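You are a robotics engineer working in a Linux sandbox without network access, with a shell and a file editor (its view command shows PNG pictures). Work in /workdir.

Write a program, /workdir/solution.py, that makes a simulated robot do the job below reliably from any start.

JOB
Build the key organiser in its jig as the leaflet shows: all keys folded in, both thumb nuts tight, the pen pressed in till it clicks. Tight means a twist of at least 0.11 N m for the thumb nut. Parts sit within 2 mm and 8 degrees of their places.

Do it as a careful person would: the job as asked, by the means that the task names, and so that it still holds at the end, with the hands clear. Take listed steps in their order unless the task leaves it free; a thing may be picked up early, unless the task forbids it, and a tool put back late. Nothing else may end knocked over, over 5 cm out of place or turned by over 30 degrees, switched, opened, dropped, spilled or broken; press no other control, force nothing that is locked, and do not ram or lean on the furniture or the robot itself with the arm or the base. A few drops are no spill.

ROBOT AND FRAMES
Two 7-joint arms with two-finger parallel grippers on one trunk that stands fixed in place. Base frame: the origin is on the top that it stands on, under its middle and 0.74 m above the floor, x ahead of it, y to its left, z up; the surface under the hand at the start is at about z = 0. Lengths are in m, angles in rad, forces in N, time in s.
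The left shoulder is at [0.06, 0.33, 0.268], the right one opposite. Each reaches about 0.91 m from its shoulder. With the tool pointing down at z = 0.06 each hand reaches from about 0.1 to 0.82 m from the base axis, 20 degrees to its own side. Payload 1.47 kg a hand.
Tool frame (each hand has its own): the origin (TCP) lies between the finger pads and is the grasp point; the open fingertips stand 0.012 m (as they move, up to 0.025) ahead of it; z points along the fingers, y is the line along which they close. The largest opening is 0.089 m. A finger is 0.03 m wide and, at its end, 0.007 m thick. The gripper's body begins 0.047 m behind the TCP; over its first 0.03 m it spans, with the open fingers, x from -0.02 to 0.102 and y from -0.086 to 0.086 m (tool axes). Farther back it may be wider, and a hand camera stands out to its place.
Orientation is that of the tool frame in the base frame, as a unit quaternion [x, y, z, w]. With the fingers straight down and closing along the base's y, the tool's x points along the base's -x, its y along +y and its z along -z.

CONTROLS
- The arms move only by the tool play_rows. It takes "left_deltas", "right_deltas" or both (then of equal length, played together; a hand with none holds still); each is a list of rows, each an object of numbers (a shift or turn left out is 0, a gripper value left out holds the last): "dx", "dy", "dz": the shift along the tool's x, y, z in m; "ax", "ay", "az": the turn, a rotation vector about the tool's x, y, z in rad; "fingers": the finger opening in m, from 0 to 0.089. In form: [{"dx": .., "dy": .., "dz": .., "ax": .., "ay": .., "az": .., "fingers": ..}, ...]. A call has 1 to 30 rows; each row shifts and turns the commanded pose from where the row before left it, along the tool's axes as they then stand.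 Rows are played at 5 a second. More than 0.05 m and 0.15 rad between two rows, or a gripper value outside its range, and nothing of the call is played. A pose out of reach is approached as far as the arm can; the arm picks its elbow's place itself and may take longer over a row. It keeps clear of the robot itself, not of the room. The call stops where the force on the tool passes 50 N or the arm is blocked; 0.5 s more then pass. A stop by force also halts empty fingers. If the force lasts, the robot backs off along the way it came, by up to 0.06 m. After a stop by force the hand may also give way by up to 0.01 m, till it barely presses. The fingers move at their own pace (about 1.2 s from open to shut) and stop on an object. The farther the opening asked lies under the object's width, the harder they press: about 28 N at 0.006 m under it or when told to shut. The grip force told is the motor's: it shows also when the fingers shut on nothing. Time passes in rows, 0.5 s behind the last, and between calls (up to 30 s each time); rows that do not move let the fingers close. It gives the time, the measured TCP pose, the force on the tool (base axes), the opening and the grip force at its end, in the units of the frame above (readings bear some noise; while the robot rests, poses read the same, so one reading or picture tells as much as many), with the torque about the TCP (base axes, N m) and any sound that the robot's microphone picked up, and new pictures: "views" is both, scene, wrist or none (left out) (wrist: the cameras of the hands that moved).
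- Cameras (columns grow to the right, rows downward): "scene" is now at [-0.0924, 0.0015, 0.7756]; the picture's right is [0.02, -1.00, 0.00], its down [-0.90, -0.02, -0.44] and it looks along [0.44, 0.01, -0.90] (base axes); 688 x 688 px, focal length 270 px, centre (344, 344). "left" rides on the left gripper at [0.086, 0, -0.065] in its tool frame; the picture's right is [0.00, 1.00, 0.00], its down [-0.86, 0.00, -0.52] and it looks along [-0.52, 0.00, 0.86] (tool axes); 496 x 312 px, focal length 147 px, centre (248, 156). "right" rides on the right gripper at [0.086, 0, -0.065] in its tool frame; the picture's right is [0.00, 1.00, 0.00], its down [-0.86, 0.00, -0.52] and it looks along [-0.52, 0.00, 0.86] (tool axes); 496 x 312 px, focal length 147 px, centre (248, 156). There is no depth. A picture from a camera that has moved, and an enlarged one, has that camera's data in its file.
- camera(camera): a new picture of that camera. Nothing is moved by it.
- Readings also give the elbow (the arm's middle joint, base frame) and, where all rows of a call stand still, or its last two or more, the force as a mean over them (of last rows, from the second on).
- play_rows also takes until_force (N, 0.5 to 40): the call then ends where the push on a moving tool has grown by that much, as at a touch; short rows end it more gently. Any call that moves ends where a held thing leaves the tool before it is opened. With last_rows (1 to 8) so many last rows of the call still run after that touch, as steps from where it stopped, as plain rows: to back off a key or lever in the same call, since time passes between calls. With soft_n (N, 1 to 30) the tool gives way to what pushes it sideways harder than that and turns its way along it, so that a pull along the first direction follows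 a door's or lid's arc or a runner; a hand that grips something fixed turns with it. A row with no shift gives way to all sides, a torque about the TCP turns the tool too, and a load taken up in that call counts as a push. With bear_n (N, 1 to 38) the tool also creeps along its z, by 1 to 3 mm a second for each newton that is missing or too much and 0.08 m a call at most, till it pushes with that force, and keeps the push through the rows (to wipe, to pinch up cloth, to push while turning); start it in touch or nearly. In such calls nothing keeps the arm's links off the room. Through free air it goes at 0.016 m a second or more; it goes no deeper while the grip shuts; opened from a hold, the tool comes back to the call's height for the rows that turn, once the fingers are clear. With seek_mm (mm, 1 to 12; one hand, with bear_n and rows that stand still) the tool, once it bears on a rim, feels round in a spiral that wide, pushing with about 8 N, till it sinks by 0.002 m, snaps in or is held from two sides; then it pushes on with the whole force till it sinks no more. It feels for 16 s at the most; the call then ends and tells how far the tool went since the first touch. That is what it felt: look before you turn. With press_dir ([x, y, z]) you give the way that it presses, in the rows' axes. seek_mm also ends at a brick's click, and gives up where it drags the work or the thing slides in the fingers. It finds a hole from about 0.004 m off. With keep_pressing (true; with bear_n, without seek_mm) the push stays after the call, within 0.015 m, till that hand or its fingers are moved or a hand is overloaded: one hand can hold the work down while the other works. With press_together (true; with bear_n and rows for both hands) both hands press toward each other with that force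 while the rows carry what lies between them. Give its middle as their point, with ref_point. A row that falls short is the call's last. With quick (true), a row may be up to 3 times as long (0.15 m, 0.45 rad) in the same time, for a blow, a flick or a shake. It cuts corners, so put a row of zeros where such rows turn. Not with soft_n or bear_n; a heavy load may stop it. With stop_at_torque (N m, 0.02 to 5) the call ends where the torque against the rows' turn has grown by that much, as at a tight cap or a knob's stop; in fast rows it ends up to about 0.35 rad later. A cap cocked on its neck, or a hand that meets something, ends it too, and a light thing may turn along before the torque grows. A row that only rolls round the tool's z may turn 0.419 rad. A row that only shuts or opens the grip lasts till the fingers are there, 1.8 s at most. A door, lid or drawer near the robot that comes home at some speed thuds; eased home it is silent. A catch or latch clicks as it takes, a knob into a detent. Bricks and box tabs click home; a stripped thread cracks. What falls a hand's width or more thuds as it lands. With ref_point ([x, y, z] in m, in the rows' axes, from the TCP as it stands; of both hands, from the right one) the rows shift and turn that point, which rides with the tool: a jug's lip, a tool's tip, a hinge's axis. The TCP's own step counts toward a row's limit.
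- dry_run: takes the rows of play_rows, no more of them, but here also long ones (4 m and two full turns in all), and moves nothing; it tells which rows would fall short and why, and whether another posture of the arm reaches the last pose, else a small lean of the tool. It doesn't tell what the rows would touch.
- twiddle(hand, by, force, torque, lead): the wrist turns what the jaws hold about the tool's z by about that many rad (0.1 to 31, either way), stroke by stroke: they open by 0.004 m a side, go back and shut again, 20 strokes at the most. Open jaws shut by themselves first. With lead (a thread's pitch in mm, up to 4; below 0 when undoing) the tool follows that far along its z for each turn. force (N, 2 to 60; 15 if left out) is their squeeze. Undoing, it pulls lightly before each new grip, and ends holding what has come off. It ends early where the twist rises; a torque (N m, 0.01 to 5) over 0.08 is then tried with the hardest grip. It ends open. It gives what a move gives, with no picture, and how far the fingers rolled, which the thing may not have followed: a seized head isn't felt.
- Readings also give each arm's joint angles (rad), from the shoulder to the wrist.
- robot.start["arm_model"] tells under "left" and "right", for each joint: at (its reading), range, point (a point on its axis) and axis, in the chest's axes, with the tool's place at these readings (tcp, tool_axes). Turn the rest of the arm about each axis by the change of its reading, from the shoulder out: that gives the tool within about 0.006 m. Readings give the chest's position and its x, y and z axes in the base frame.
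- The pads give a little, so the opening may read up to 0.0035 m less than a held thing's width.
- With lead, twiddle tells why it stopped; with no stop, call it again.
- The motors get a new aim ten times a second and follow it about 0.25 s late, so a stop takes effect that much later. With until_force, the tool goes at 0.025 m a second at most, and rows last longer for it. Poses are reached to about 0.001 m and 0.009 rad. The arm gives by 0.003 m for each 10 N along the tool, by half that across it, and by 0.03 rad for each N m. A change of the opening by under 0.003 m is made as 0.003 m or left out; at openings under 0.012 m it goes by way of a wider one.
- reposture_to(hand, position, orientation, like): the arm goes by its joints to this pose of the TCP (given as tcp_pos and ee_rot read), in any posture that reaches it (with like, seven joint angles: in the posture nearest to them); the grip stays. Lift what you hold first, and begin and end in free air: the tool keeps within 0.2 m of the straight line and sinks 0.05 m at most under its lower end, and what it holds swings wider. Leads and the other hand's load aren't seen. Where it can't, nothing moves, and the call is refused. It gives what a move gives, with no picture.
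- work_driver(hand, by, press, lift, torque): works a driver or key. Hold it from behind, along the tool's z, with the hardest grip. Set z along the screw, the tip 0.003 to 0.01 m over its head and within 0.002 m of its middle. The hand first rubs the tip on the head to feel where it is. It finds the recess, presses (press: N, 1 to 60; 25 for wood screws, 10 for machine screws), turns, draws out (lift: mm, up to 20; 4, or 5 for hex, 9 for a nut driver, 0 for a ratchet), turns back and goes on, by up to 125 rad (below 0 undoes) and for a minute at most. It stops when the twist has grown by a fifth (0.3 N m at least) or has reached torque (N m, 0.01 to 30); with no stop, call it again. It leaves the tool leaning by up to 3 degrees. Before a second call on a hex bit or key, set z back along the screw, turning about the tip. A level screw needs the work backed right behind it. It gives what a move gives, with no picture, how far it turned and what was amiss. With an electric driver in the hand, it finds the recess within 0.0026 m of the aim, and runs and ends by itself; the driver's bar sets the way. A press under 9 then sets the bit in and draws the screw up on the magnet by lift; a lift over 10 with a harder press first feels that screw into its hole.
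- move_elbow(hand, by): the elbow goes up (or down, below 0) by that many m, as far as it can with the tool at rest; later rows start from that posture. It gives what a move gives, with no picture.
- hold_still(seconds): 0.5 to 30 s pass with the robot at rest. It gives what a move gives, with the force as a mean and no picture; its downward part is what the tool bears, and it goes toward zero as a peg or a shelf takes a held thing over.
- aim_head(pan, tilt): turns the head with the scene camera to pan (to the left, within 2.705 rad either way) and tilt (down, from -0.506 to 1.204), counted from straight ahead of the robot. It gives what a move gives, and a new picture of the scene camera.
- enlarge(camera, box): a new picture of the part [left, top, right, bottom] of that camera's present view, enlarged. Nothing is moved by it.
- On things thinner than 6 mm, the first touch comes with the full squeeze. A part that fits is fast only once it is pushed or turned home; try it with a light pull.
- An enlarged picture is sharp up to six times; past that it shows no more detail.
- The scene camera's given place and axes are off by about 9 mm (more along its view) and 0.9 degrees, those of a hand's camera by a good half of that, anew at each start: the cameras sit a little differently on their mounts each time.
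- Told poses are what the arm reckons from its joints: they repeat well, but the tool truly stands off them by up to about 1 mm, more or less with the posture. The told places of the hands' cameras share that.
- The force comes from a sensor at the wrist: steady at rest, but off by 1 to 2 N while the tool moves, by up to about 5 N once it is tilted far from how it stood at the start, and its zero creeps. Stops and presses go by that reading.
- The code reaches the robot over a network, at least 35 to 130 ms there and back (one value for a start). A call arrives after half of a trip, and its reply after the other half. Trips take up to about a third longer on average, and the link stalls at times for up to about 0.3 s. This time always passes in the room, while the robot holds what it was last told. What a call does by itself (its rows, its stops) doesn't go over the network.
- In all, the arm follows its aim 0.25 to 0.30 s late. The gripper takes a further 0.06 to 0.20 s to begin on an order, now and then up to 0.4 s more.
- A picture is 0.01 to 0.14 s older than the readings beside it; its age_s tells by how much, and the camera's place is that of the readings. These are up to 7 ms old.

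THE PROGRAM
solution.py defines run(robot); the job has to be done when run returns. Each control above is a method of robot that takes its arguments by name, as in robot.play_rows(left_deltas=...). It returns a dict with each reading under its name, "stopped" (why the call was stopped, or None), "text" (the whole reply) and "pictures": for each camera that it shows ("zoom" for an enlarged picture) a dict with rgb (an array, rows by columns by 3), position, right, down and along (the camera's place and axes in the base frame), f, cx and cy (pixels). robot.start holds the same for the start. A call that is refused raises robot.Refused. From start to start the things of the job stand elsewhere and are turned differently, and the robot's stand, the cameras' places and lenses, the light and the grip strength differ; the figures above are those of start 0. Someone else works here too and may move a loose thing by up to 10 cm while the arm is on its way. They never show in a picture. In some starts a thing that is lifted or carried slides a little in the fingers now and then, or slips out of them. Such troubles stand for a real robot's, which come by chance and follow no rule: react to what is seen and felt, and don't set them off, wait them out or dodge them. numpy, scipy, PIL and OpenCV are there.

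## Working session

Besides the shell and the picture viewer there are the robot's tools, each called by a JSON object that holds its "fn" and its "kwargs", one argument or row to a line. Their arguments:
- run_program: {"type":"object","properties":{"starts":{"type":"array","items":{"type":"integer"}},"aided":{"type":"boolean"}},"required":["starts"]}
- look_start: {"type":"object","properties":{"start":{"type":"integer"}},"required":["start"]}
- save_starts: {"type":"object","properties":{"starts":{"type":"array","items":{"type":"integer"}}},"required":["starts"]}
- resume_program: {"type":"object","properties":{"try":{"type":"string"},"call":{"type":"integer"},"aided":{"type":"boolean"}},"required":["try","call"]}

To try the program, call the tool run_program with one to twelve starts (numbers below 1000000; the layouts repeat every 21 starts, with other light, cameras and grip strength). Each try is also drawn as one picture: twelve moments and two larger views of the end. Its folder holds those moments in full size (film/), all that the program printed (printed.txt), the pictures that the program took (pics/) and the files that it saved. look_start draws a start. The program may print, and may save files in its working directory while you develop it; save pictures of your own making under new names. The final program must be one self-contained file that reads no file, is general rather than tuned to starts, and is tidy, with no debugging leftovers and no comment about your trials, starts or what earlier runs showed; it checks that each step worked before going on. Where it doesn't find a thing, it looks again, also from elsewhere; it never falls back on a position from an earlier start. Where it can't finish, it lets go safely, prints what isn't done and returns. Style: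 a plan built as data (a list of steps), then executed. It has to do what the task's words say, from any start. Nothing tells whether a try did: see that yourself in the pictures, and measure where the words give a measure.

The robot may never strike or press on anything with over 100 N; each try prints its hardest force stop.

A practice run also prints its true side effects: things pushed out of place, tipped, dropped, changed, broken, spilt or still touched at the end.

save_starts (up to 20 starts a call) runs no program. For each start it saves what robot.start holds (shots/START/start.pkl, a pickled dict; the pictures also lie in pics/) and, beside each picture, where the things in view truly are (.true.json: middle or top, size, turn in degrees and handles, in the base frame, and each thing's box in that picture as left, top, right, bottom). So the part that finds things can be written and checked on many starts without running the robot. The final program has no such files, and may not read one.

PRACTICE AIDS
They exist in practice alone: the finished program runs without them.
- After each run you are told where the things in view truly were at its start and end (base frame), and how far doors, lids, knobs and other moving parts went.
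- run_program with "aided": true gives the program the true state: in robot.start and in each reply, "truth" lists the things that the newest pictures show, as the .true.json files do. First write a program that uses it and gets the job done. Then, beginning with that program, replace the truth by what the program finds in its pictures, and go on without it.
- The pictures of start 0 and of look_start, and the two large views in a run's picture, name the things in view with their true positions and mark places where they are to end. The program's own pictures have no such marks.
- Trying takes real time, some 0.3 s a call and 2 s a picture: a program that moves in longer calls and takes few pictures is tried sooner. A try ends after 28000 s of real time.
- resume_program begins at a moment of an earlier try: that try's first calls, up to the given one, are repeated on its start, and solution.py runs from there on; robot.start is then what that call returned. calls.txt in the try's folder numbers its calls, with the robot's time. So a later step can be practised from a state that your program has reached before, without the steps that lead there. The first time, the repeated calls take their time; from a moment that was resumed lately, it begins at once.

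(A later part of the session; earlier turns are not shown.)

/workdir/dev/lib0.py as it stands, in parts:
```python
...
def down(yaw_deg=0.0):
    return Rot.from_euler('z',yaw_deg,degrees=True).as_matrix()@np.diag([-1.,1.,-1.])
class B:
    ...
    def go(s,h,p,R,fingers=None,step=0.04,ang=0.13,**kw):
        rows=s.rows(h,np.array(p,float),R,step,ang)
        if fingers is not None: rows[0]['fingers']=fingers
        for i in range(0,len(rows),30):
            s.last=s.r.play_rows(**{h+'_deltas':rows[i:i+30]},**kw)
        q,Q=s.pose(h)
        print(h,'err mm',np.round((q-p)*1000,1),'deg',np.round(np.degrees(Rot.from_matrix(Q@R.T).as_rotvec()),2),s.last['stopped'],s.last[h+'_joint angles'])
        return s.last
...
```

{"fn": "run_program", "kwargs": {
  "starts": [0],
  "aided": true
}}

```text
start 0: the program ran to its end; ended at 15 s after 36 calls; force stops 0; side effects: none; picture: runs/003_start0/film.png
truly, at the start (base frame, m): key jig middle [0.259, 0.101, 0.009], turned -45.0 degrees; post scale middle [0.359, 0.305, 0.03], turned -81.0 degrees; brass door key middle [0.28, 0.358, 0.017], turned -90.0 degrees; brass door key middle [0.235, 0.358, 0.017], turned -90.0 degrees; steel door key middle [0.28, -0.182, 0.017], turned -90.0 degrees; steel door key middle [0.235, -0.182, 0.017], turned -90.0 degrees; liner plate middle [0.33, 0.33, 0.017], turned -90.0 degrees; spacer ring middle [0.28, 0.282, 0.018], turned -90.0 degrees; spacer ring middle [0.235, 0.282, 0.018], turned -90.0 degrees; pen scale middle [0.38, -0.21, 0.02], turned -90.0 degrees; thumb nut middle [0.197, -0.19, 0.008], turned -164.0 degrees; thumb nut middle [0.199, -0.272, 0.01], turned 180.0 degrees; mini pen middle [0.33, -0.209, 0.015], turned -90.0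 degrees; key organiser leaflet middle [0.535, 0.118, 0.133], turned -92.0 degrees; key organiser parts board middle [0.31, 0.33, 0.009], turned -90.0 degrees; key organiser parts board middle [0.31, -0.21, 0.008], turned -90.0 degrees
truly, at the end (base frame, m): key jig middle [0.259, 0.101, 0.009], turned -45.0 degrees; post scale middle [0.359, 0.305, 0.03], turned -81.0 degrees; brass door key middle [0.28, 0.358, 0.017], turned -90.0 degrees; brass door key middle [0.235, 0.358, 0.017], turned -90.0 degrees; steel door key middle [0.28, -0.182, 0.017], turned -90.0 degrees; steel door key middle [0.235, -0.182, 0.017], turned -90.0 degrees; liner plate middle [0.33, 0.33, 0.017], turned -90.0 degrees; spacer ring middle [0.28, 0.282, 0.018], turned -90.0 degrees; pen scale middle [0.38, -0.21, 0.02], turned -90.0 degrees; thumb nut middle [0.197, -0.19, 0.008], turned -164.0 degrees; thumb nut middle [0.199, -0.272, 0.01], turned 180.0 degrees; mini pen middle [0.33, -0.209, 0.015], turned -90.0 degrees; key organiser leaflet middle [0.535, 0.118, 0.133], turned -92.0 degrees; key organiser parts board middle [0.31, -0.21, 0.008], turned -90.0 degrees; key organiser parts board middle [0.31, 0.33, 0.009], turned -90.0 degrees
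[{'name': 'key jig', 'centre': [0.259, 0.101, 0.009], 'size': [0.16, 0.072, 0.018], 'yaw': -45.0, 'tilt': 0, 'foot_top_z': [0.0, 0.018]}, {'name': 'post scale', 'centre': [0.359, 0.305, 0.03], 'size': [0.12, 0.026, 0.032], 'yaw': -81.0, 'tilt': 18, 'foot_top_z': [0.007, 0.052]}]
right err mm [ 0.1  0.1 -0.2] deg [ 0.11 -0.11  0.  ] None [0.023, -0.511, 0.295, 2.435, 0.154, 1.201, -2.915]
right err mm [-0.4 -0.1 -0.1] deg [0.   0.23 0.  ] None [0.002, -0.192, 0.384, 2.719, 0.127, 0.607, -2.868]
3.32 times; it has an f, cx and cy of its own (312, 496, 3) 488.3 249.7 102.9
4.43 times; it has an f, cx and cy of its own (312, 496, 3) 651.6 252.4 284.4
right err mm [ 0.2 -0.5 -0.4] deg [ 0.   -0.34  0.  ] None [0.195, -0.545, 0.424, 3.021, 0.354, 0.651, -2.862]
4.96 times; it has an f, cx and cy of its own (312, 496, 3) 729.8 109.1 46.9
4.77 times; it has an f, cx and cy of its own (312, 496, 3) 701.7 124.0 492.2
4.80 times; it has an f, cx and cy of its own (312, 496, 3) 706.2 629.6 480.0
right err mm [0.4 0.1 0. ] deg [0.11 0.   0.  ] None [0.07, -0.536, 0.154, 2.466, 0.086, 1.208, -2.969]
left err mm [-0.7  0.1 -0.4] deg [0. 0. 0.] None [1.119, -0.824, -1.175, 2.74, -0.909, 1.03, -2.456]
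2.84 times; it has an f, cx and cy of its own (312, 496, 3) 417.3 273.5 158.8
left err mm [ 0.  -0.8  0.5] deg [ 0.11 -0.34  0.11] None [0.714, -1.143, -0.976, 3.079, -0.958, 1.175, -2.48]
3.18 times; it has an f, cx and cy of its own (312, 496, 3) 468.4 278.2 130.5
left err mm [-0.3 -0.1  0.4] deg [0.11 0.34 0.  ] None [1.623, -0.475, -0.827, 2.768, -0.494, 0.778, -1.916]
2.60 times; it has an f, cx and cy of its own (312, 496, 3) 382.1 249.3 158.6
left err mm [0.8 1.7 0.3] deg [-0.52 -0.04 -0.33] None [1.452, -0.606, -0.627, 2.576, -0.756, 0.963, -1.859]
4.39 times; it has an f, cx and cy of its own (312, 496, 3) 645.8 -21.9 -127.1
4.43 times; it has an f, cx and cy of its own (312, 496, 3) 651.6 429.6 -123.0
4.46 times; it has an f, cx and cy of its own (312, 496, 3) 655.8 -21.7 40.1
4.51 times; it has an f, cx and cy of its own (312, 496, 3) 663.4 428.4 41.0
4.52 times; it has an f, cx and cy of its own (312, 496, 3) 665.3 -21.0 203.5
4.52 times; it has an f, cx and cy of its own (312, 496, 3) 665.3 426.6 203.5
```

```bash
cd /workdir; cat > dev/mont.py <<'E'
import sys,glob
from PIL import Image, ImageDraw
def mont(files,cols,out,scale=1.0):
    ims=[Image.open(f).convert('RGB') for f in files]
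    if scale!=1: ims=[im.resize((int(im.width*scale),int(im.height*scale)),Image.LANCZOS) for im in ims]
    W=max(i.width for i in ims);H=max(i.height for i in ims)
    rows=(len(ims)+cols-1)//cols
    m=Image.new('RGB',(W*cols,H*rows))
    d=ImageDraw.Draw(m)
    for i,im in enumerate(ims):
        m.paste(im,((i%cols)*W,(i//cols)*H)); d.text(((i%cols)*W+2,(i//cols)*H+2),files[i].split('/')[-1][:-4],fill=(255,255,0))
    m.save(out)
if __name__=='__main__':
    mont(sys.argv[4:],int(sys.argv[2]),sys.argv[1],float(sys.argv[3]))
E
f=(runs/003_start0/pics/*zoom.png); python3 dev/mont.py pics/m.png 2 1.5 ${f[@]:0:8}; python3 dev/mont.py pics/m2.png 2 1.5 ${f[@]:8}
```

```text
(no output)
```

View /workdir/pics/m.png

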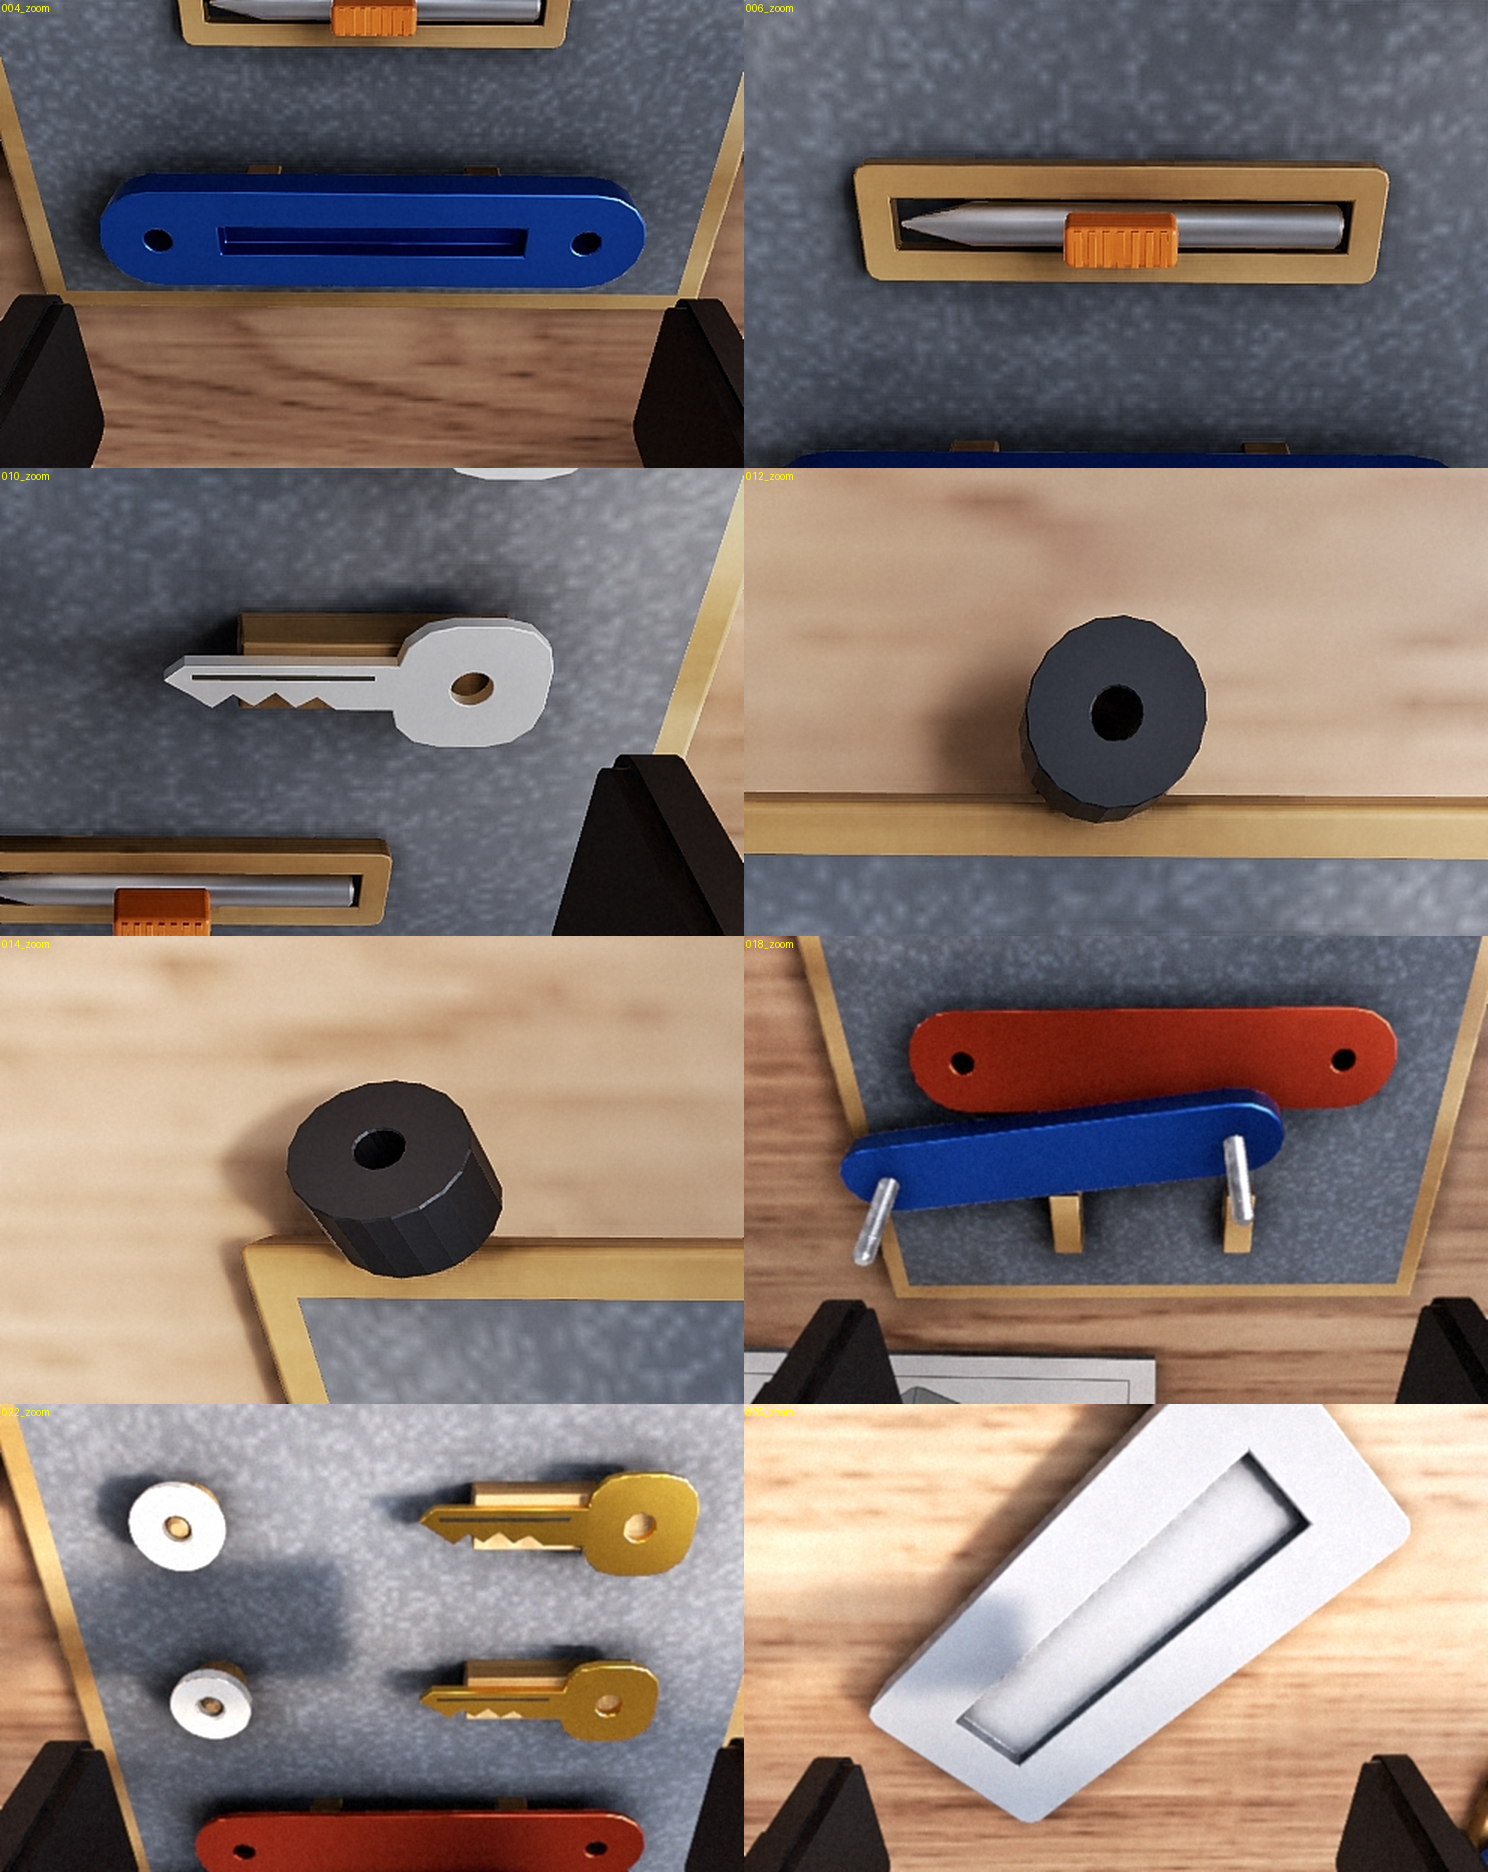

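View /workdir/pics/m2.png

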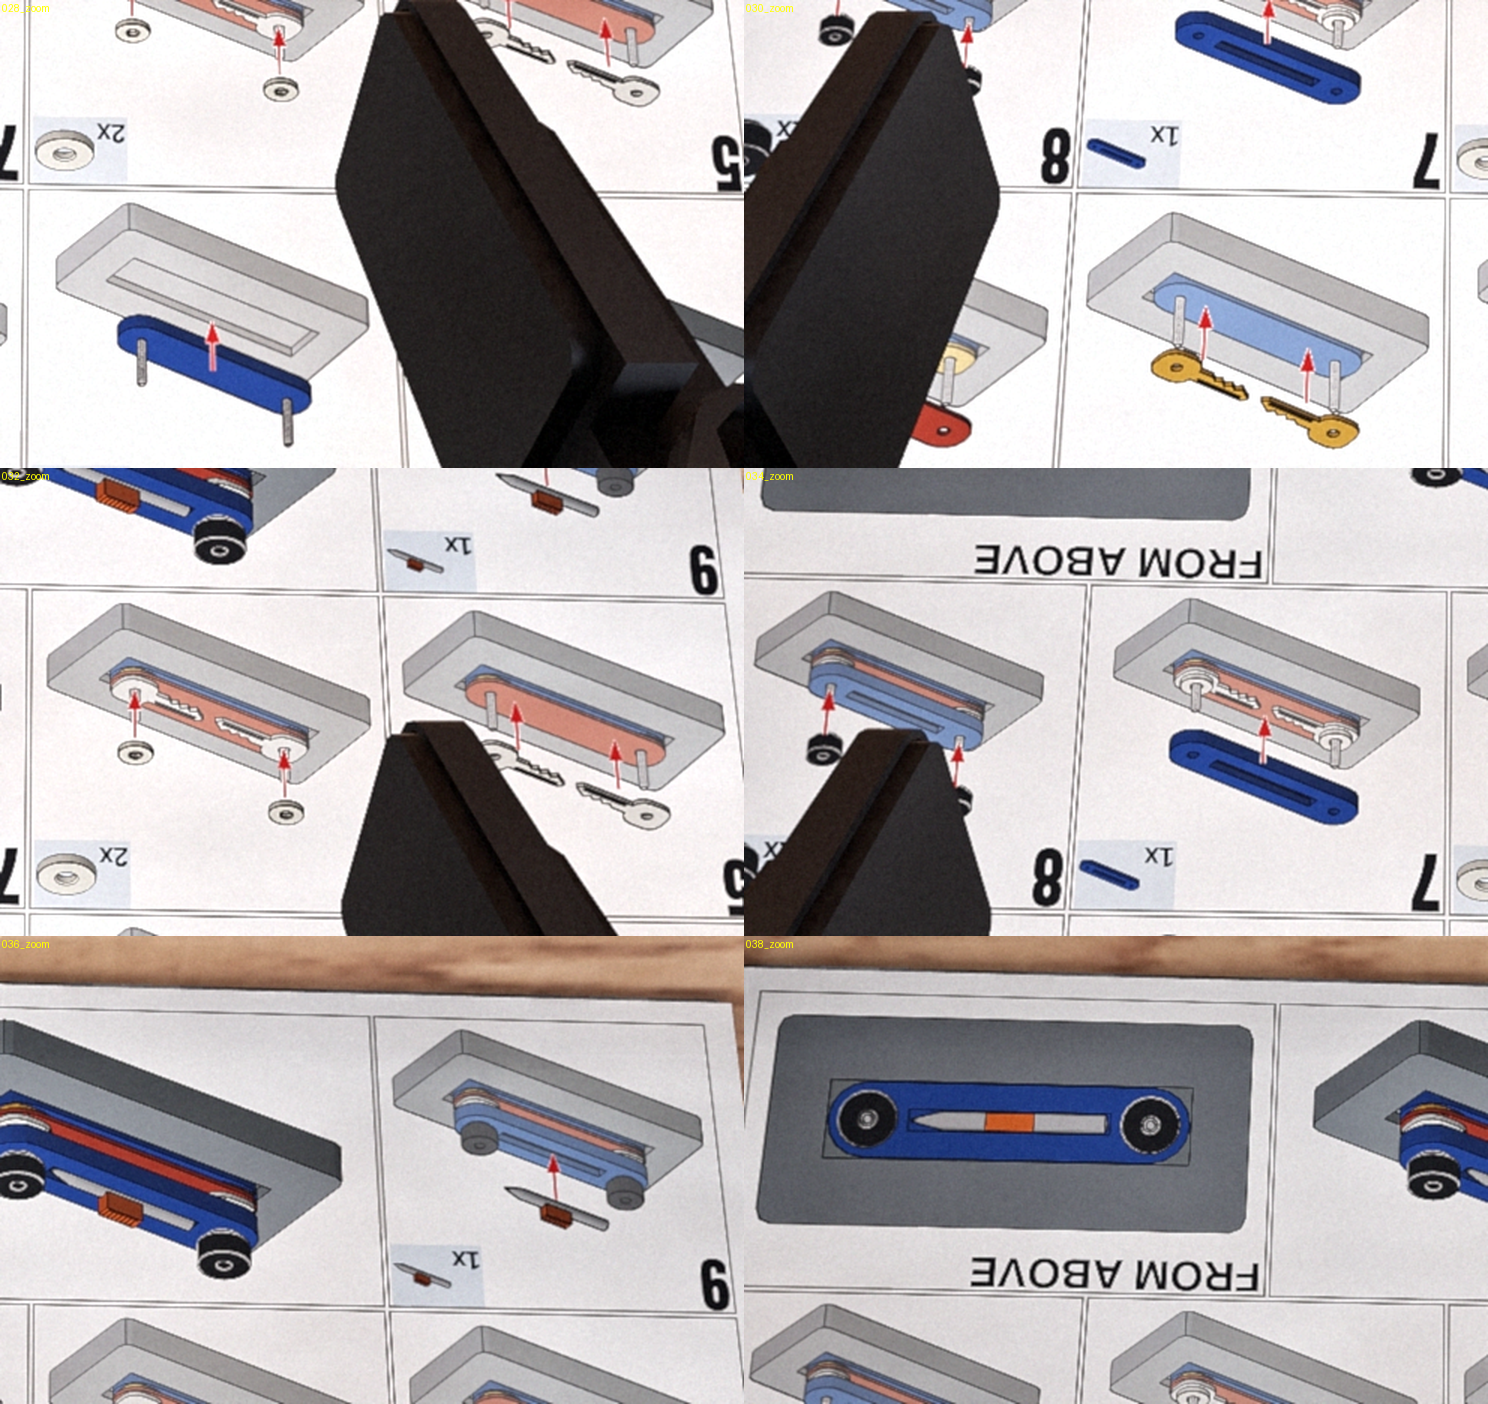

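```bash
cd /workdir; python3 -c "
import pickle,numpy as np
from scipy.spatial.transform import Rotation as Rot
np.set_printoptions(precision=4,suppress=True,linewidth=200)
for s in range(20):
    d=pickle.load(open(f'shots/{s}/start.pkl','rb'))
    o=[]
    for h in ('left','right'):
        p=d['pictures'][h];R=Rot.from_quat(d[h+'_ee_rot']).as_matrix()
        o.append(f\"{np.round(d[h+'_tcp_pos'],2)} {np.round(R.T@(p['position']-d[h+'_tcp_pos'])*1000,1)} {(R.T@p['along'])[0]:.4f} f{p['f']}\")
    sc=d['pictures']['scene']
    print(s,*o,np.round(sc['position'],3),sc['f'],d['head pan, tilt'],d['chest position'][2])
for s in range(20):
    d=pickle.load(open(f'shots/{s}/start.pkl','rb'))
    print(s,d['left_joint angles'],d['right_joint angles'],d['left_ee_rot'])
" | cut -c1-210; python3 -c "import torch" ; python3 -c "import mujoco"; python3 -c "import sklearn"; python3 -c "import numba"; which gcc; pip list 2>/dev/null | head -30
```

```text
0 [0.37 0.28 0.35] [ 86.8  -0.2 -64.9] -0.5191 f147.1 [ 0.51 -0.03  0.32] [ 86.2   0.5 -65.2] -0.5192 f147.1 [-0.092  0.002  0.776] 270.5 [0.023, 1.115] 0.268
1 [ 0.46 -0.02  0.26] [ 86.4  -0.4 -65. ] -0.5168 f147.1 [ 0.07 -0.73  0.29] [ 86.7   0.5 -65.6] -0.5163 f147.1 [-0.092 -0.023  0.779] 299.0 [-0.323, 1.061] 0.268
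2 [0.39 0.37 0.3 ] [ 86.4   0.2 -64.8] -0.5166 f147.1 [ 0.46 -0.01  0.27] [ 85.8   0.  -65.3] -0.5157 f147.1 [-0.095  0.011  0.774] 296.1 [0.164, 1.138] 0.2681
3 [ 0.46 -0.03  0.22] [ 86.3  -0.4 -65. ] -0.5191 f147.1 [ 0.08 -0.73  0.27] [ 86.6   0.4 -65.2] -0.5178 f147.1 [-0.094 -0.026  0.778] 262.1 [-0.375, 1.079] 0.268
4 [0.33 0.21 0.35] [ 86.5   0.  -64.9] -0.5188 f147.1 [ 0.38 -0.09  0.32] [ 85.9   0.3 -65. ] -0.5196 f147.1 [-0.088  0.002  0.78 ] 317.5 [0.035, 1.059] 0.268
5 [0.39 0.05 0.29] [ 86.8   0.2 -64.7] -0.5176 f147.1 [ 0.26 -0.68  0.28] [ 85.8  -0.3 -65.3] -0.5180 f147.1 [-0.096 -0.011  0.774] 309.8 [-0.175, 1.148] 0.2682
6 [0.46 0.04 0.24] [ 86.7  -0.2 -65. ] -0.5159 f147.1 [ 0.44 -0.43  0.35] [ 85.7   0.5 -65.5] -0.5154 f147.1 [-0.096 -0.007  0.773] 302.4 [-0.105, 1.162] 0.268
7 [ 0.5  -0.03  0.27] [ 86.7   0.3 -64.9] -0.5169 f147.1 [ 0.2  -0.7   0.27] [ 86.3  -0.  -65.1] -0.5176 f147.1 [-0.097 -0.017  0.774] 301.2 [-0.269, 1.143] 0.2679
8 [0.47 0.28 0.26] [ 86.7  -0.3 -65. ] -0.5167 f147.1 [ 0.38 -0.11  0.32] [ 86.    0.4 -65.3] -0.5168 f147.1 [-0.1    0.007  0.77 ] 306.3 [0.122, 1.201] 0.2681
9 [0.36 0.16 0.32] [ 86.4  -0.3 -64.9] -0.5177 f147.1 [ 0.44 -0.15  0.27] [ 86.3   0.1 -65.2] -0.5173 f147.1 [-0.094  0.01   0.775] 338.9 [0.148, 1.129] 0.2681
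10 [0.43 0.26 0.27] [ 87.4   0.  -64.2] -0.5168 f147.1 [ 0.38 -0.11  0.3 ] [ 86.2   0.3 -64.9] -0.5171 f147.1 [-0.077 -0.002  0.792] 292.6 [-0.021, 0.904] 0.2679
11 [0.44 0.25 0.26] [ 86.7  -0.2 -65. ] -0.5169 f147.1 [ 0.39 -0.07  0.31] [ 85.9   0.5 -65.4] -0.5175 f147.1 [-0.094  0.003  0.774] 322.6 [0.04, 1.136] 0.2679
12 [0.47 0.44 0.24] [ 86.6   0.1 -64.9] -0.5188 f147.1 [ 0.39 -0.04  0.32] [ 86.1   0.1 -65.2] -0.5186 f147.1 [-0.092  0.004  0.776] 282.3 [0.059, 1.115] 0.2679
13 [0.43 0.34 0.25] [ 86.3   0.4 -65.1] -0.5171 f147.1 [ 0.38 -0.09  0.34] [ 86.2  -0.4 -65.2] -0.5172 f147.1 [-0.095 -0.001  0.774] 289.2 [-0.017, 1.148] 0.268
14 [0.39 0.25 0.32] [ 86.1   0.2 -64.7] -0.5168 f147.1 [ 0.38 -0.1   0.31] [ 86.5  -0.5 -65.3] -0.5165 f147.1 [-0.091  0.002  0.777] 264.4 [0.024, 1.094] 0.268
15 [0.5  0.44 0.31] [ 85.9   0.1 -64.8] -0.5181 f147.1 [ 0.39 -0.03  0.31] [ 86.5  -0.6 -65.3] -0.5181 f147.1 [-0.1    0.014  0.771] 314.2 [0.225, 1.183] 0.2678
16 [0.44 0.31 0.28] [ 85.9   0.1 -65. ] -0.5164 f147.1 [ 0.46 -0.02  0.32] [ 86.9  -0.3 -65.1] -0.5171 f147.1 [-0.096  0.017  0.774] 310.3 [0.258, 1.14] 0.268
17 [ 0.46 -0.06  0.26] [ 86.8  -0.1 -64.6] -0.5159 f147.1 [ 0.39 -0.44  0.33] [ 86.3   0.2 -65.1] -0.5156 f147.1 [-0.088 -0.023  0.783] 258.5 [-0.312, 1.014] 0.268
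18 [0.43 0.39 0.26] [ 86.5   0.1 -64.9] -0.5162 f147.1 [ 0.46 -0.06  0.35] [ 86.1   0.  -65.2] -0.5160 f147.1 [-0.1    0.004  0.77 ] 275.7 [0.073, 1.201] 0.268
19 [0.44 0.28 0.24] [ 86.   -0.3 -65. ] -0.5185 f147.1 [ 0.37 -0.12  0.33] [ 86.6   0.2 -65.3] -0.5182 f147.1 [-0.083  0.006  0.785] 299.5 [0.08, 0.99] 0.2679
0 [1.23, -0.808, -0.667, 2.162, -0.468, 1.656, -2.452] [0.134, 0.241, 0.527, 1.499, -0.122, 1.433, -2.477] [-0.001, 1.0, 0.0, 0.001]
1 [0.529, 0.195, 0.204, 1.71, -0.042, 1.241, -2.398] [-1.539, -0.265, -0.01, 2.133, -0.003, 1.276, 1.595] [0.0, 1.0, 0.0, 0.0]
2 [-0.726, -0.588, 0.473, 2.302, 0.258, 1.381, 2.768] [0.454, 0.129, 0.232, 1.773, -0.031, 1.243, -2.449] [0.0, 1.0, 0.0, 0.0]
3 [0.14, 0.3, 0.674, 1.751, -0.201, 1.164, -2.267] [-1.501, -0.257, -0.024, 2.185, -0.007, 1.213, 1.62] [-0.001, 1.0, 0.001, -0.002]
4 [0.874, -0.644, -0.305, 2.224, -0.182, 1.541, -2.51] [0.784, -0.267, -0.124, 2.059, -0.033, 1.346, -2.468] [0.0, 1.0, 0.0, 0.0]
5 [0.567, -0.164, 0.126, 2.039, 0.023, 1.267, -2.457] [-1.019, -0.258, -0.026, 2.173, -0.005, 1.229, 2.096] [0.0, 1.0, 0.0, -0.001]
6 [0.401, 0.075, 0.23, 1.909, -0.019, 1.159, -2.503] [-1.201, -0.422, 0.757, 1.979, 0.288, 1.48, 2.625] [0.0, 1.0, 0.0, 0.0]
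7 [0.524, 0.325, 0.211, 1.515, -0.068, 1.311, -2.4] [-1.204, -0.255, -0.002, 2.169, 0.002, 1.227, 1.939] [0.0, 1.0, 0.0, 0.0]
8 [1.36, -0.476, -1.058, 2.159, -0.433, 1.262, -2.649] [0.846, -0.328, -0.202, 2.108, -0.066, 1.354, -2.473] [0.001, 1.0, 0.0, 0.0]
9 [0.934, -0.506, -0.325, 2.222, -0.159, 1.407, -2.47] [1.452, -0.335, -0.894, 2.115, -0.274, 1.253, -2.466] [0.0, 1.0, 0.0, 0.0]
10 [1.314, -0.6, -0.923, 2.227, -0.482, 1.335, -2.534] [0.836, -0.316, -0.192, 2.161, -0.061, 1.292, -2.471] [0.0, 1.0, 0.0, 0.0]
11 [1.002, -0.419, -0.698, 2.26, -0.283, 1.223, -2.691] [0.649, -0.206, 0.026, 2.014, 0.005, 1.333, -2.468] [-0.002, 1.0, 0.0, 0.0]
12 [-1.489, -0.396, 1.098, 2.157, 0.377, 1.197, 2.574] [0.641, -0.131, 0.08, 1.911, 0.01, 1.361, -2.424] [0.0, 1.0, 0.0, 0.0]
13 [1.344, -0.888, -1.038, 2.279, -0.737, 1.459, -2.517] [0.799, -0.265, -0.134, 1.997, -0.035, 1.407, -2.466] [0.0, 1.0, 0.0, 0.0]
14 [0.613, -0.501, -0.291, 2.231, -0.14, 1.395, -2.761] [0.899, -0.309, -0.241, 2.115, -0.072, 1.325, -2.452] [0.0, 1.0, 0.0, 0.0]
15 [-0.447, -0.086, 0.202, 1.899, 0.017, 1.326, 2.89] [0.668, -0.117, 0.063, 1.925, 0.007, 1.333, -2.412] [0.0, 1.0, 0.0, 0.0]
16 [1.049, -0.51, -0.824, 2.203, -0.379, 1.319, -2.751] [0.48, 0.105, 0.192, 1.655, -0.019, 1.382, -2.466] [0.0, 1.0, 0.0, 0.001]
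17 [0.7, 0.291, 0.094, 1.59, -0.028, 1.262, -2.342] [-1.063, -0.569, 0.552, 2.166, 0.288, 1.478, 2.531] [0.0, 1.0, 0.0, 0.0]
18 [-0.476, -0.344, 0.274, 2.29, 0.098, 1.183, 2.885] [0.538, 0.023, 0.066, 1.679, -0.002, 1.44, -2.538] [0.001, 1.0, 0.0, 0.0]
19 [1.326, -0.637, -0.995, 2.279, -0.546, 1.288, -2.539] [1.086, -0.389, -0.407, 2.098, -0.152, 1.405, -2.409] [0.0, 1.0, 0.0, 0.0]Traceback (most recent call last):
  File "<string>", line 1, in <module>
    import torch
ModuleNotFoundError: No module named 'torch'
Traceback (most recent call last):
  File "<string>", line 1, in <module>
    import sklearn
ModuleNotFoundError: No module named 'sklearn'
Traceback (most recent call last):
  File "<string>", line 1, in <module>
    import numba
ModuleNotFoundError: No module named 'numba'
which: no gcc in (/usr/local/sbin:/usr/local/bin:/usr/sbin:/usr/bin:/sbin:/bin)
```

```bash
cd /workdir; cat >> dev/lib0.py <<'E'
import pickle
LOG=[]
def snap(b,h,box,tag):
    r=b.r.enlarge(camera=h,box=box) if box else b.r.camera(camera=h)
    z=r['pictures']['zoom' if box else h]
    LOG.append(dict(tag=tag,h=h,pic=z,read={k:v for k,v in b.last.items() if k not in('pictures','text','truth','arm_model')},keys=list(r.keys())))
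def hold(b,t=0.5):
    b.last=b.r.hold_still(seconds=t)
def RX(a): return Rot.from_euler('x',a,degrees=True).as_matrix()
def RY(a): return Rot.from_euler('y',a,degrees=True).as_matrix()
E
cat dev/lib0.py > solution.py; cat >> solution.py <<'E'
def run(robot):
    b=B(robot)
    T=robot.start['truth']
    jig=[t for t in T if t['name']=='key jig'][0]['centre']
    boards=sorted([t['centre'] for t in T if 'board' in t['name']],key=lambda c:-c[1])
    b.go('right',[0.37,-0.3,0.3],down(0))
    for h,c,sg in (('left',boards[0],1),('right',boards[1],-1)):
        c=np.array([c[0]+0.02,c[1],0.0])
        b.go(h,c+[0,0,0.25],down(0))
        for yaw,off,tilt in [(0,(0,0,0.13),(0,0)),(0,(0.03,0.03,0.10),(0,0)),(0,(-0.03,-0.03,0.10),(0,0)),(0,(0,0,0.10),(0,0)),(40*sg,(0,0,0.10),(0,0)),(80*sg,(0,0,0.10),(0,0)),(120*sg,(0,0,0.10),(0,0)),(60*sg,(0,0,0.12),(0,-20)),(0,(0,0,0.12),(20,0)),(0,(0,0,0.12),(-20,0)),(0,(0,0,0.11),(0,20)),(0,(0,0,0.11),(0,-15))]:
            b.go(h,c+off,RX(tilt[0])@RY(tilt[1])@down(yaw)); hold(b)
            snap(b,h,[124,78,372,234],'ba')
        # free table spot
        spot=np.array([0.36,-0.04,0.15]) 
        b.go(h,c+[0,0,0.2],down(0))
        b.go(h,spot,down(0)); b.go(h,spot-[0,0,0.07],down(0)); hold(b)
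        snap(b,h,[124,78,372,234],'table')
        for g in (0.089,0.06,0.04,0.026,0.018,0.006,0.0):
            b.last=robot.play_rows(**{h+'_deltas':[{'fingers':g}]}); hold(b)
            print(g,b.last[h+'_finger_gap'],b.last[h+'_finger_force'],b.last['time_s'])
            snap(b,h,[124,140,372,296] if g>0.05 else [186,150,310,228] if g<0.03 else [165,150,331,254],'fing')
        for g in (0.0,0.026,0.06,0.089):
            b.go(h,[spot[0],spot[1],0.035],down(0),fingers=g); hold(b,1.2)
            f0=b.last[h+'_ft_force']
            b.last=robot.play_rows(**{h+'_deltas':[{'dz':0.002}]*16},until_force=3)
            print('touch',g,b.last[h+'_tcp_pos'],b.last[h+'_ft_force'],b.last['stopped'],b.last[h+'_finger_gap'],f0); hold(b)
            print('   ',b.last[h+'_tcp_pos'],b.last[h+'_ft_force'])
            if g==0.026: snap(b,h,[124,78,372,234],'touch')
        b.go(h,spot+[0,0,0.1],down(0))
        b.go(h,c+[0.02,0.05*sg,0.28],down(0))
    pickle.dump(LOG,open('log.pkl','wb'))
    print(b.last['text'])
    print(robot.dry_run(left_deltas=[{'dx':0.3,'dz':0.2}])['text'])
    print(robot.dry_run(left_deltas=[{'az':3.0}]))
E
```

```text
(no output)
```

{"fn": "run_program", "kwargs": {
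  "starts": [0],
  "aided": true
}}

```text
start 0: the program ran to its end; ended at 178 s after 167 calls; force stops 0; side effects: none; picture: runs/004_start0/film.png
truly, at the start (base frame, m): key jig middle [0.259, 0.101, 0.009], turned -45.0 degrees; post scale middle [0.359, 0.305, 0.03], turned -81.0 degrees; brass door key middle [0.28, 0.358, 0.017], turned -90.0 degrees; brass door key middle [0.235, 0.358, 0.017], turned -90.0 degrees; steel door key middle [0.28, -0.182, 0.017], turned -90.0 degrees; steel door key middle [0.235, -0.182, 0.017], turned -90.0 degrees; liner plate middle [0.33, 0.33, 0.017], turned -90.0 degrees; spacer ring middle [0.28, 0.282, 0.018], turned -90.0 degrees; spacer ring middle [0.235, 0.282, 0.018], turned -90.0 degrees; pen scale middle [0.38, -0.21, 0.02], turned -90.0 degrees; thumb nut middle [0.197, -0.19, 0.008], turned -164.0 degrees; thumb nut middle [0.199, -0.272, 0.01], turned 180.0 degrees; mini pen middle [0.33, -0.209, 0.015], turned -90.0 degrees; key organiser leaflet middle [0.535, 0.118, 0.133], turned -92.0 degrees; key organiser parts board middle [0.31, 0.33, 0.009], turned -90.0 degrees; key organiser parts board middle [0.31, -0.21, 0.008], turned -90.0 degrees
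truly, at the end (base frame, m): key jig middle [0.259, 0.101, 0.009], turned -45.0 degrees; post scale middle [0.359, 0.305, 0.03], turned -81.0 degrees; brass door key middle [0.28, 0.358, 0.017], turned -90.0 degrees; brass door key middle [0.235, 0.358, 0.017], turned -90.0 degrees; steel door key middle [0.28, -0.182, 0.017], turned -90.0 degrees; steel door key middle [0.235, -0.182, 0.017], turned -90.0 degrees; liner plate middle [0.33, 0.33, 0.017], turned -90.0 degrees; spacer ring middle [0.28, 0.282, 0.018], turned -90.0 degrees; spacer ring middle [0.235, 0.282, 0.018], turned -90.0 degrees; pen scale middle [0.38, -0.21, 0.02], turned -90.0 degrees; thumb nut middle [0.197, -0.19, 0.008], turned -164.0 degrees; thumb nut middle [0.199, -0.272, 0.01], turned 180.0 degrees; mini pen middle [0.33, -0.209, 0.015], turned -90.0 degrees; key organiser parts board middle [0.31, 0.33, 0.009], turned -90.0 degrees; key organiser parts board middle [0.31, -0.21, 0.008], turned -90.0 degrees; key organiser leaflet middle [0.535, 0.118, 0.133], turned -92.0 degrees
and would fall short': "row 1 (row 1: the arm would meet the robot's body; short by 0.0 m and 1.676 rad; another posture of the arm reaches the last pose)", 'truth': [{'name': 'key jig', 'centre': [0.259, 0.101, 0.009], 'size': [0.16, 0.072, 0.018], 'yaw': -45.0, 'tilt': 0, 'foot_top_z': [0.0, 0.018]}, {'name': 'post scale', 'centre': [0.359, 0.305, 0.03], 'size': [0.12, 0.026, 0.032], 'yaw': -81.0, 'tilt': 18, 'foot_top_z': [0.007, 0.052]}, {'name': 'brass door key', 'centre': [0.28, 0.358, 0.017], 'size': [0.054, 0.022, 0.002], 'yaw': -90.0, 'tilt': 0, 'foot_top_z': [0.016, 0.018]}, {'name': 'brass door key', 'centre': [0.235, 0.358, 0.017], 'size': [0.054, 0.022, 0.002], 'yaw': -90.0, 'tilt': 0, 'foot_top_z':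 [0.016, 0.018]}, {'name': 'steel door key', 'centre': [0.28, -0.182, 0.017], 'size': [0.054, 0.022, 0.002], 'yaw': -90.0, 'tilt': 0, 'foot_top_z': [0.016, 0.018]}, {'name': 'steel door key', 'centre': [0.235, -0.182, 0.017], 'size': [0.054, 0.022, 0.002], 'yaw': -90.0, 'tilt': 0, 'foot_top_z': [0.016, 0.018]}, {'name': 'liner plate', 'centre': [0.33, 0.33, 0.017], 'size': [0.12, 0.026, 0.002], 'yaw': -90.0, 'tilt': 0, 'foot_top_z': [0.016, 0.018]}, {'name': 'spacer ring', 'centre': [0.28, 0.282, 0.018], 'size': [0.018, 0.018, 0.003], 'yaw': -90.0, 'tilt': 0, 'foot_top_z': [0.016, 0.019]}, {'name': 'spacer ring', 'centre': [0.235, 0.282, 0.018], 'size': [0.018, 0.018, 0.003], 'yaw': -90.0, 'tilt': 0, 'foot_top_z': [0.016, 0.019]}, {'name': 'pen scale', 'centre': [0.38, -0.21, 0.02], 'size': [0.12, 0.026, 0.008], 'yaw': -90.0, 'tilt': 0, 'foot_top_z': [0.016, 0.024]}, {'name': 'thumb nut', 'centre': [0.197, -0.19, 0.008], 'size': [0.02, 0.02, 0.012], 'yaw': -164.0, 'tilt': 21, 'foot_top_z': [-0.002, 0.018]}, {'name': 'thumb nut', 'centre': [0.199, -0.272, 0.01], 'size': [0.02, 0.02, 0.012], 'yaw': 180.0, 'tilt': 52, 'foot_top_z': [-0.002, 0.021]}, {'name': 'mini pen', 'centre': [0.33, -0.209, 0.015], 'size': [0.062, 0.006, 0.013], 'yaw': -90.0, 'tilt': 0, 'foot_top_z': [0.008, 0.021]}, {'name': 'key organiser parts board', 'centre': [0.31, 0.33, 0.009], 'size': [0.17, 0.21, 0.019], 'yaw': -90.0, 'tilt': 0, 'foot_top_z': [0.0, 0.019]}, {'name': 'key organiser parts board', 'centre': [0.31, -0.21, 0.008], 'size': [0.17, 0.21, 0.016], 'yaw': -90.0, 'tilt': 0, 'foot_top_z': [0.0, 0.016]}, {'name': 'key organiser leaflet', 'centre': [0.535, 0.118, 0.133], 'size': [0.42, 0.193, 0.265], 'yaw': -92.0, 'tilt': 0, 'foot_top_z': [0.0, 0.265]}], 'pictures': {}}
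```

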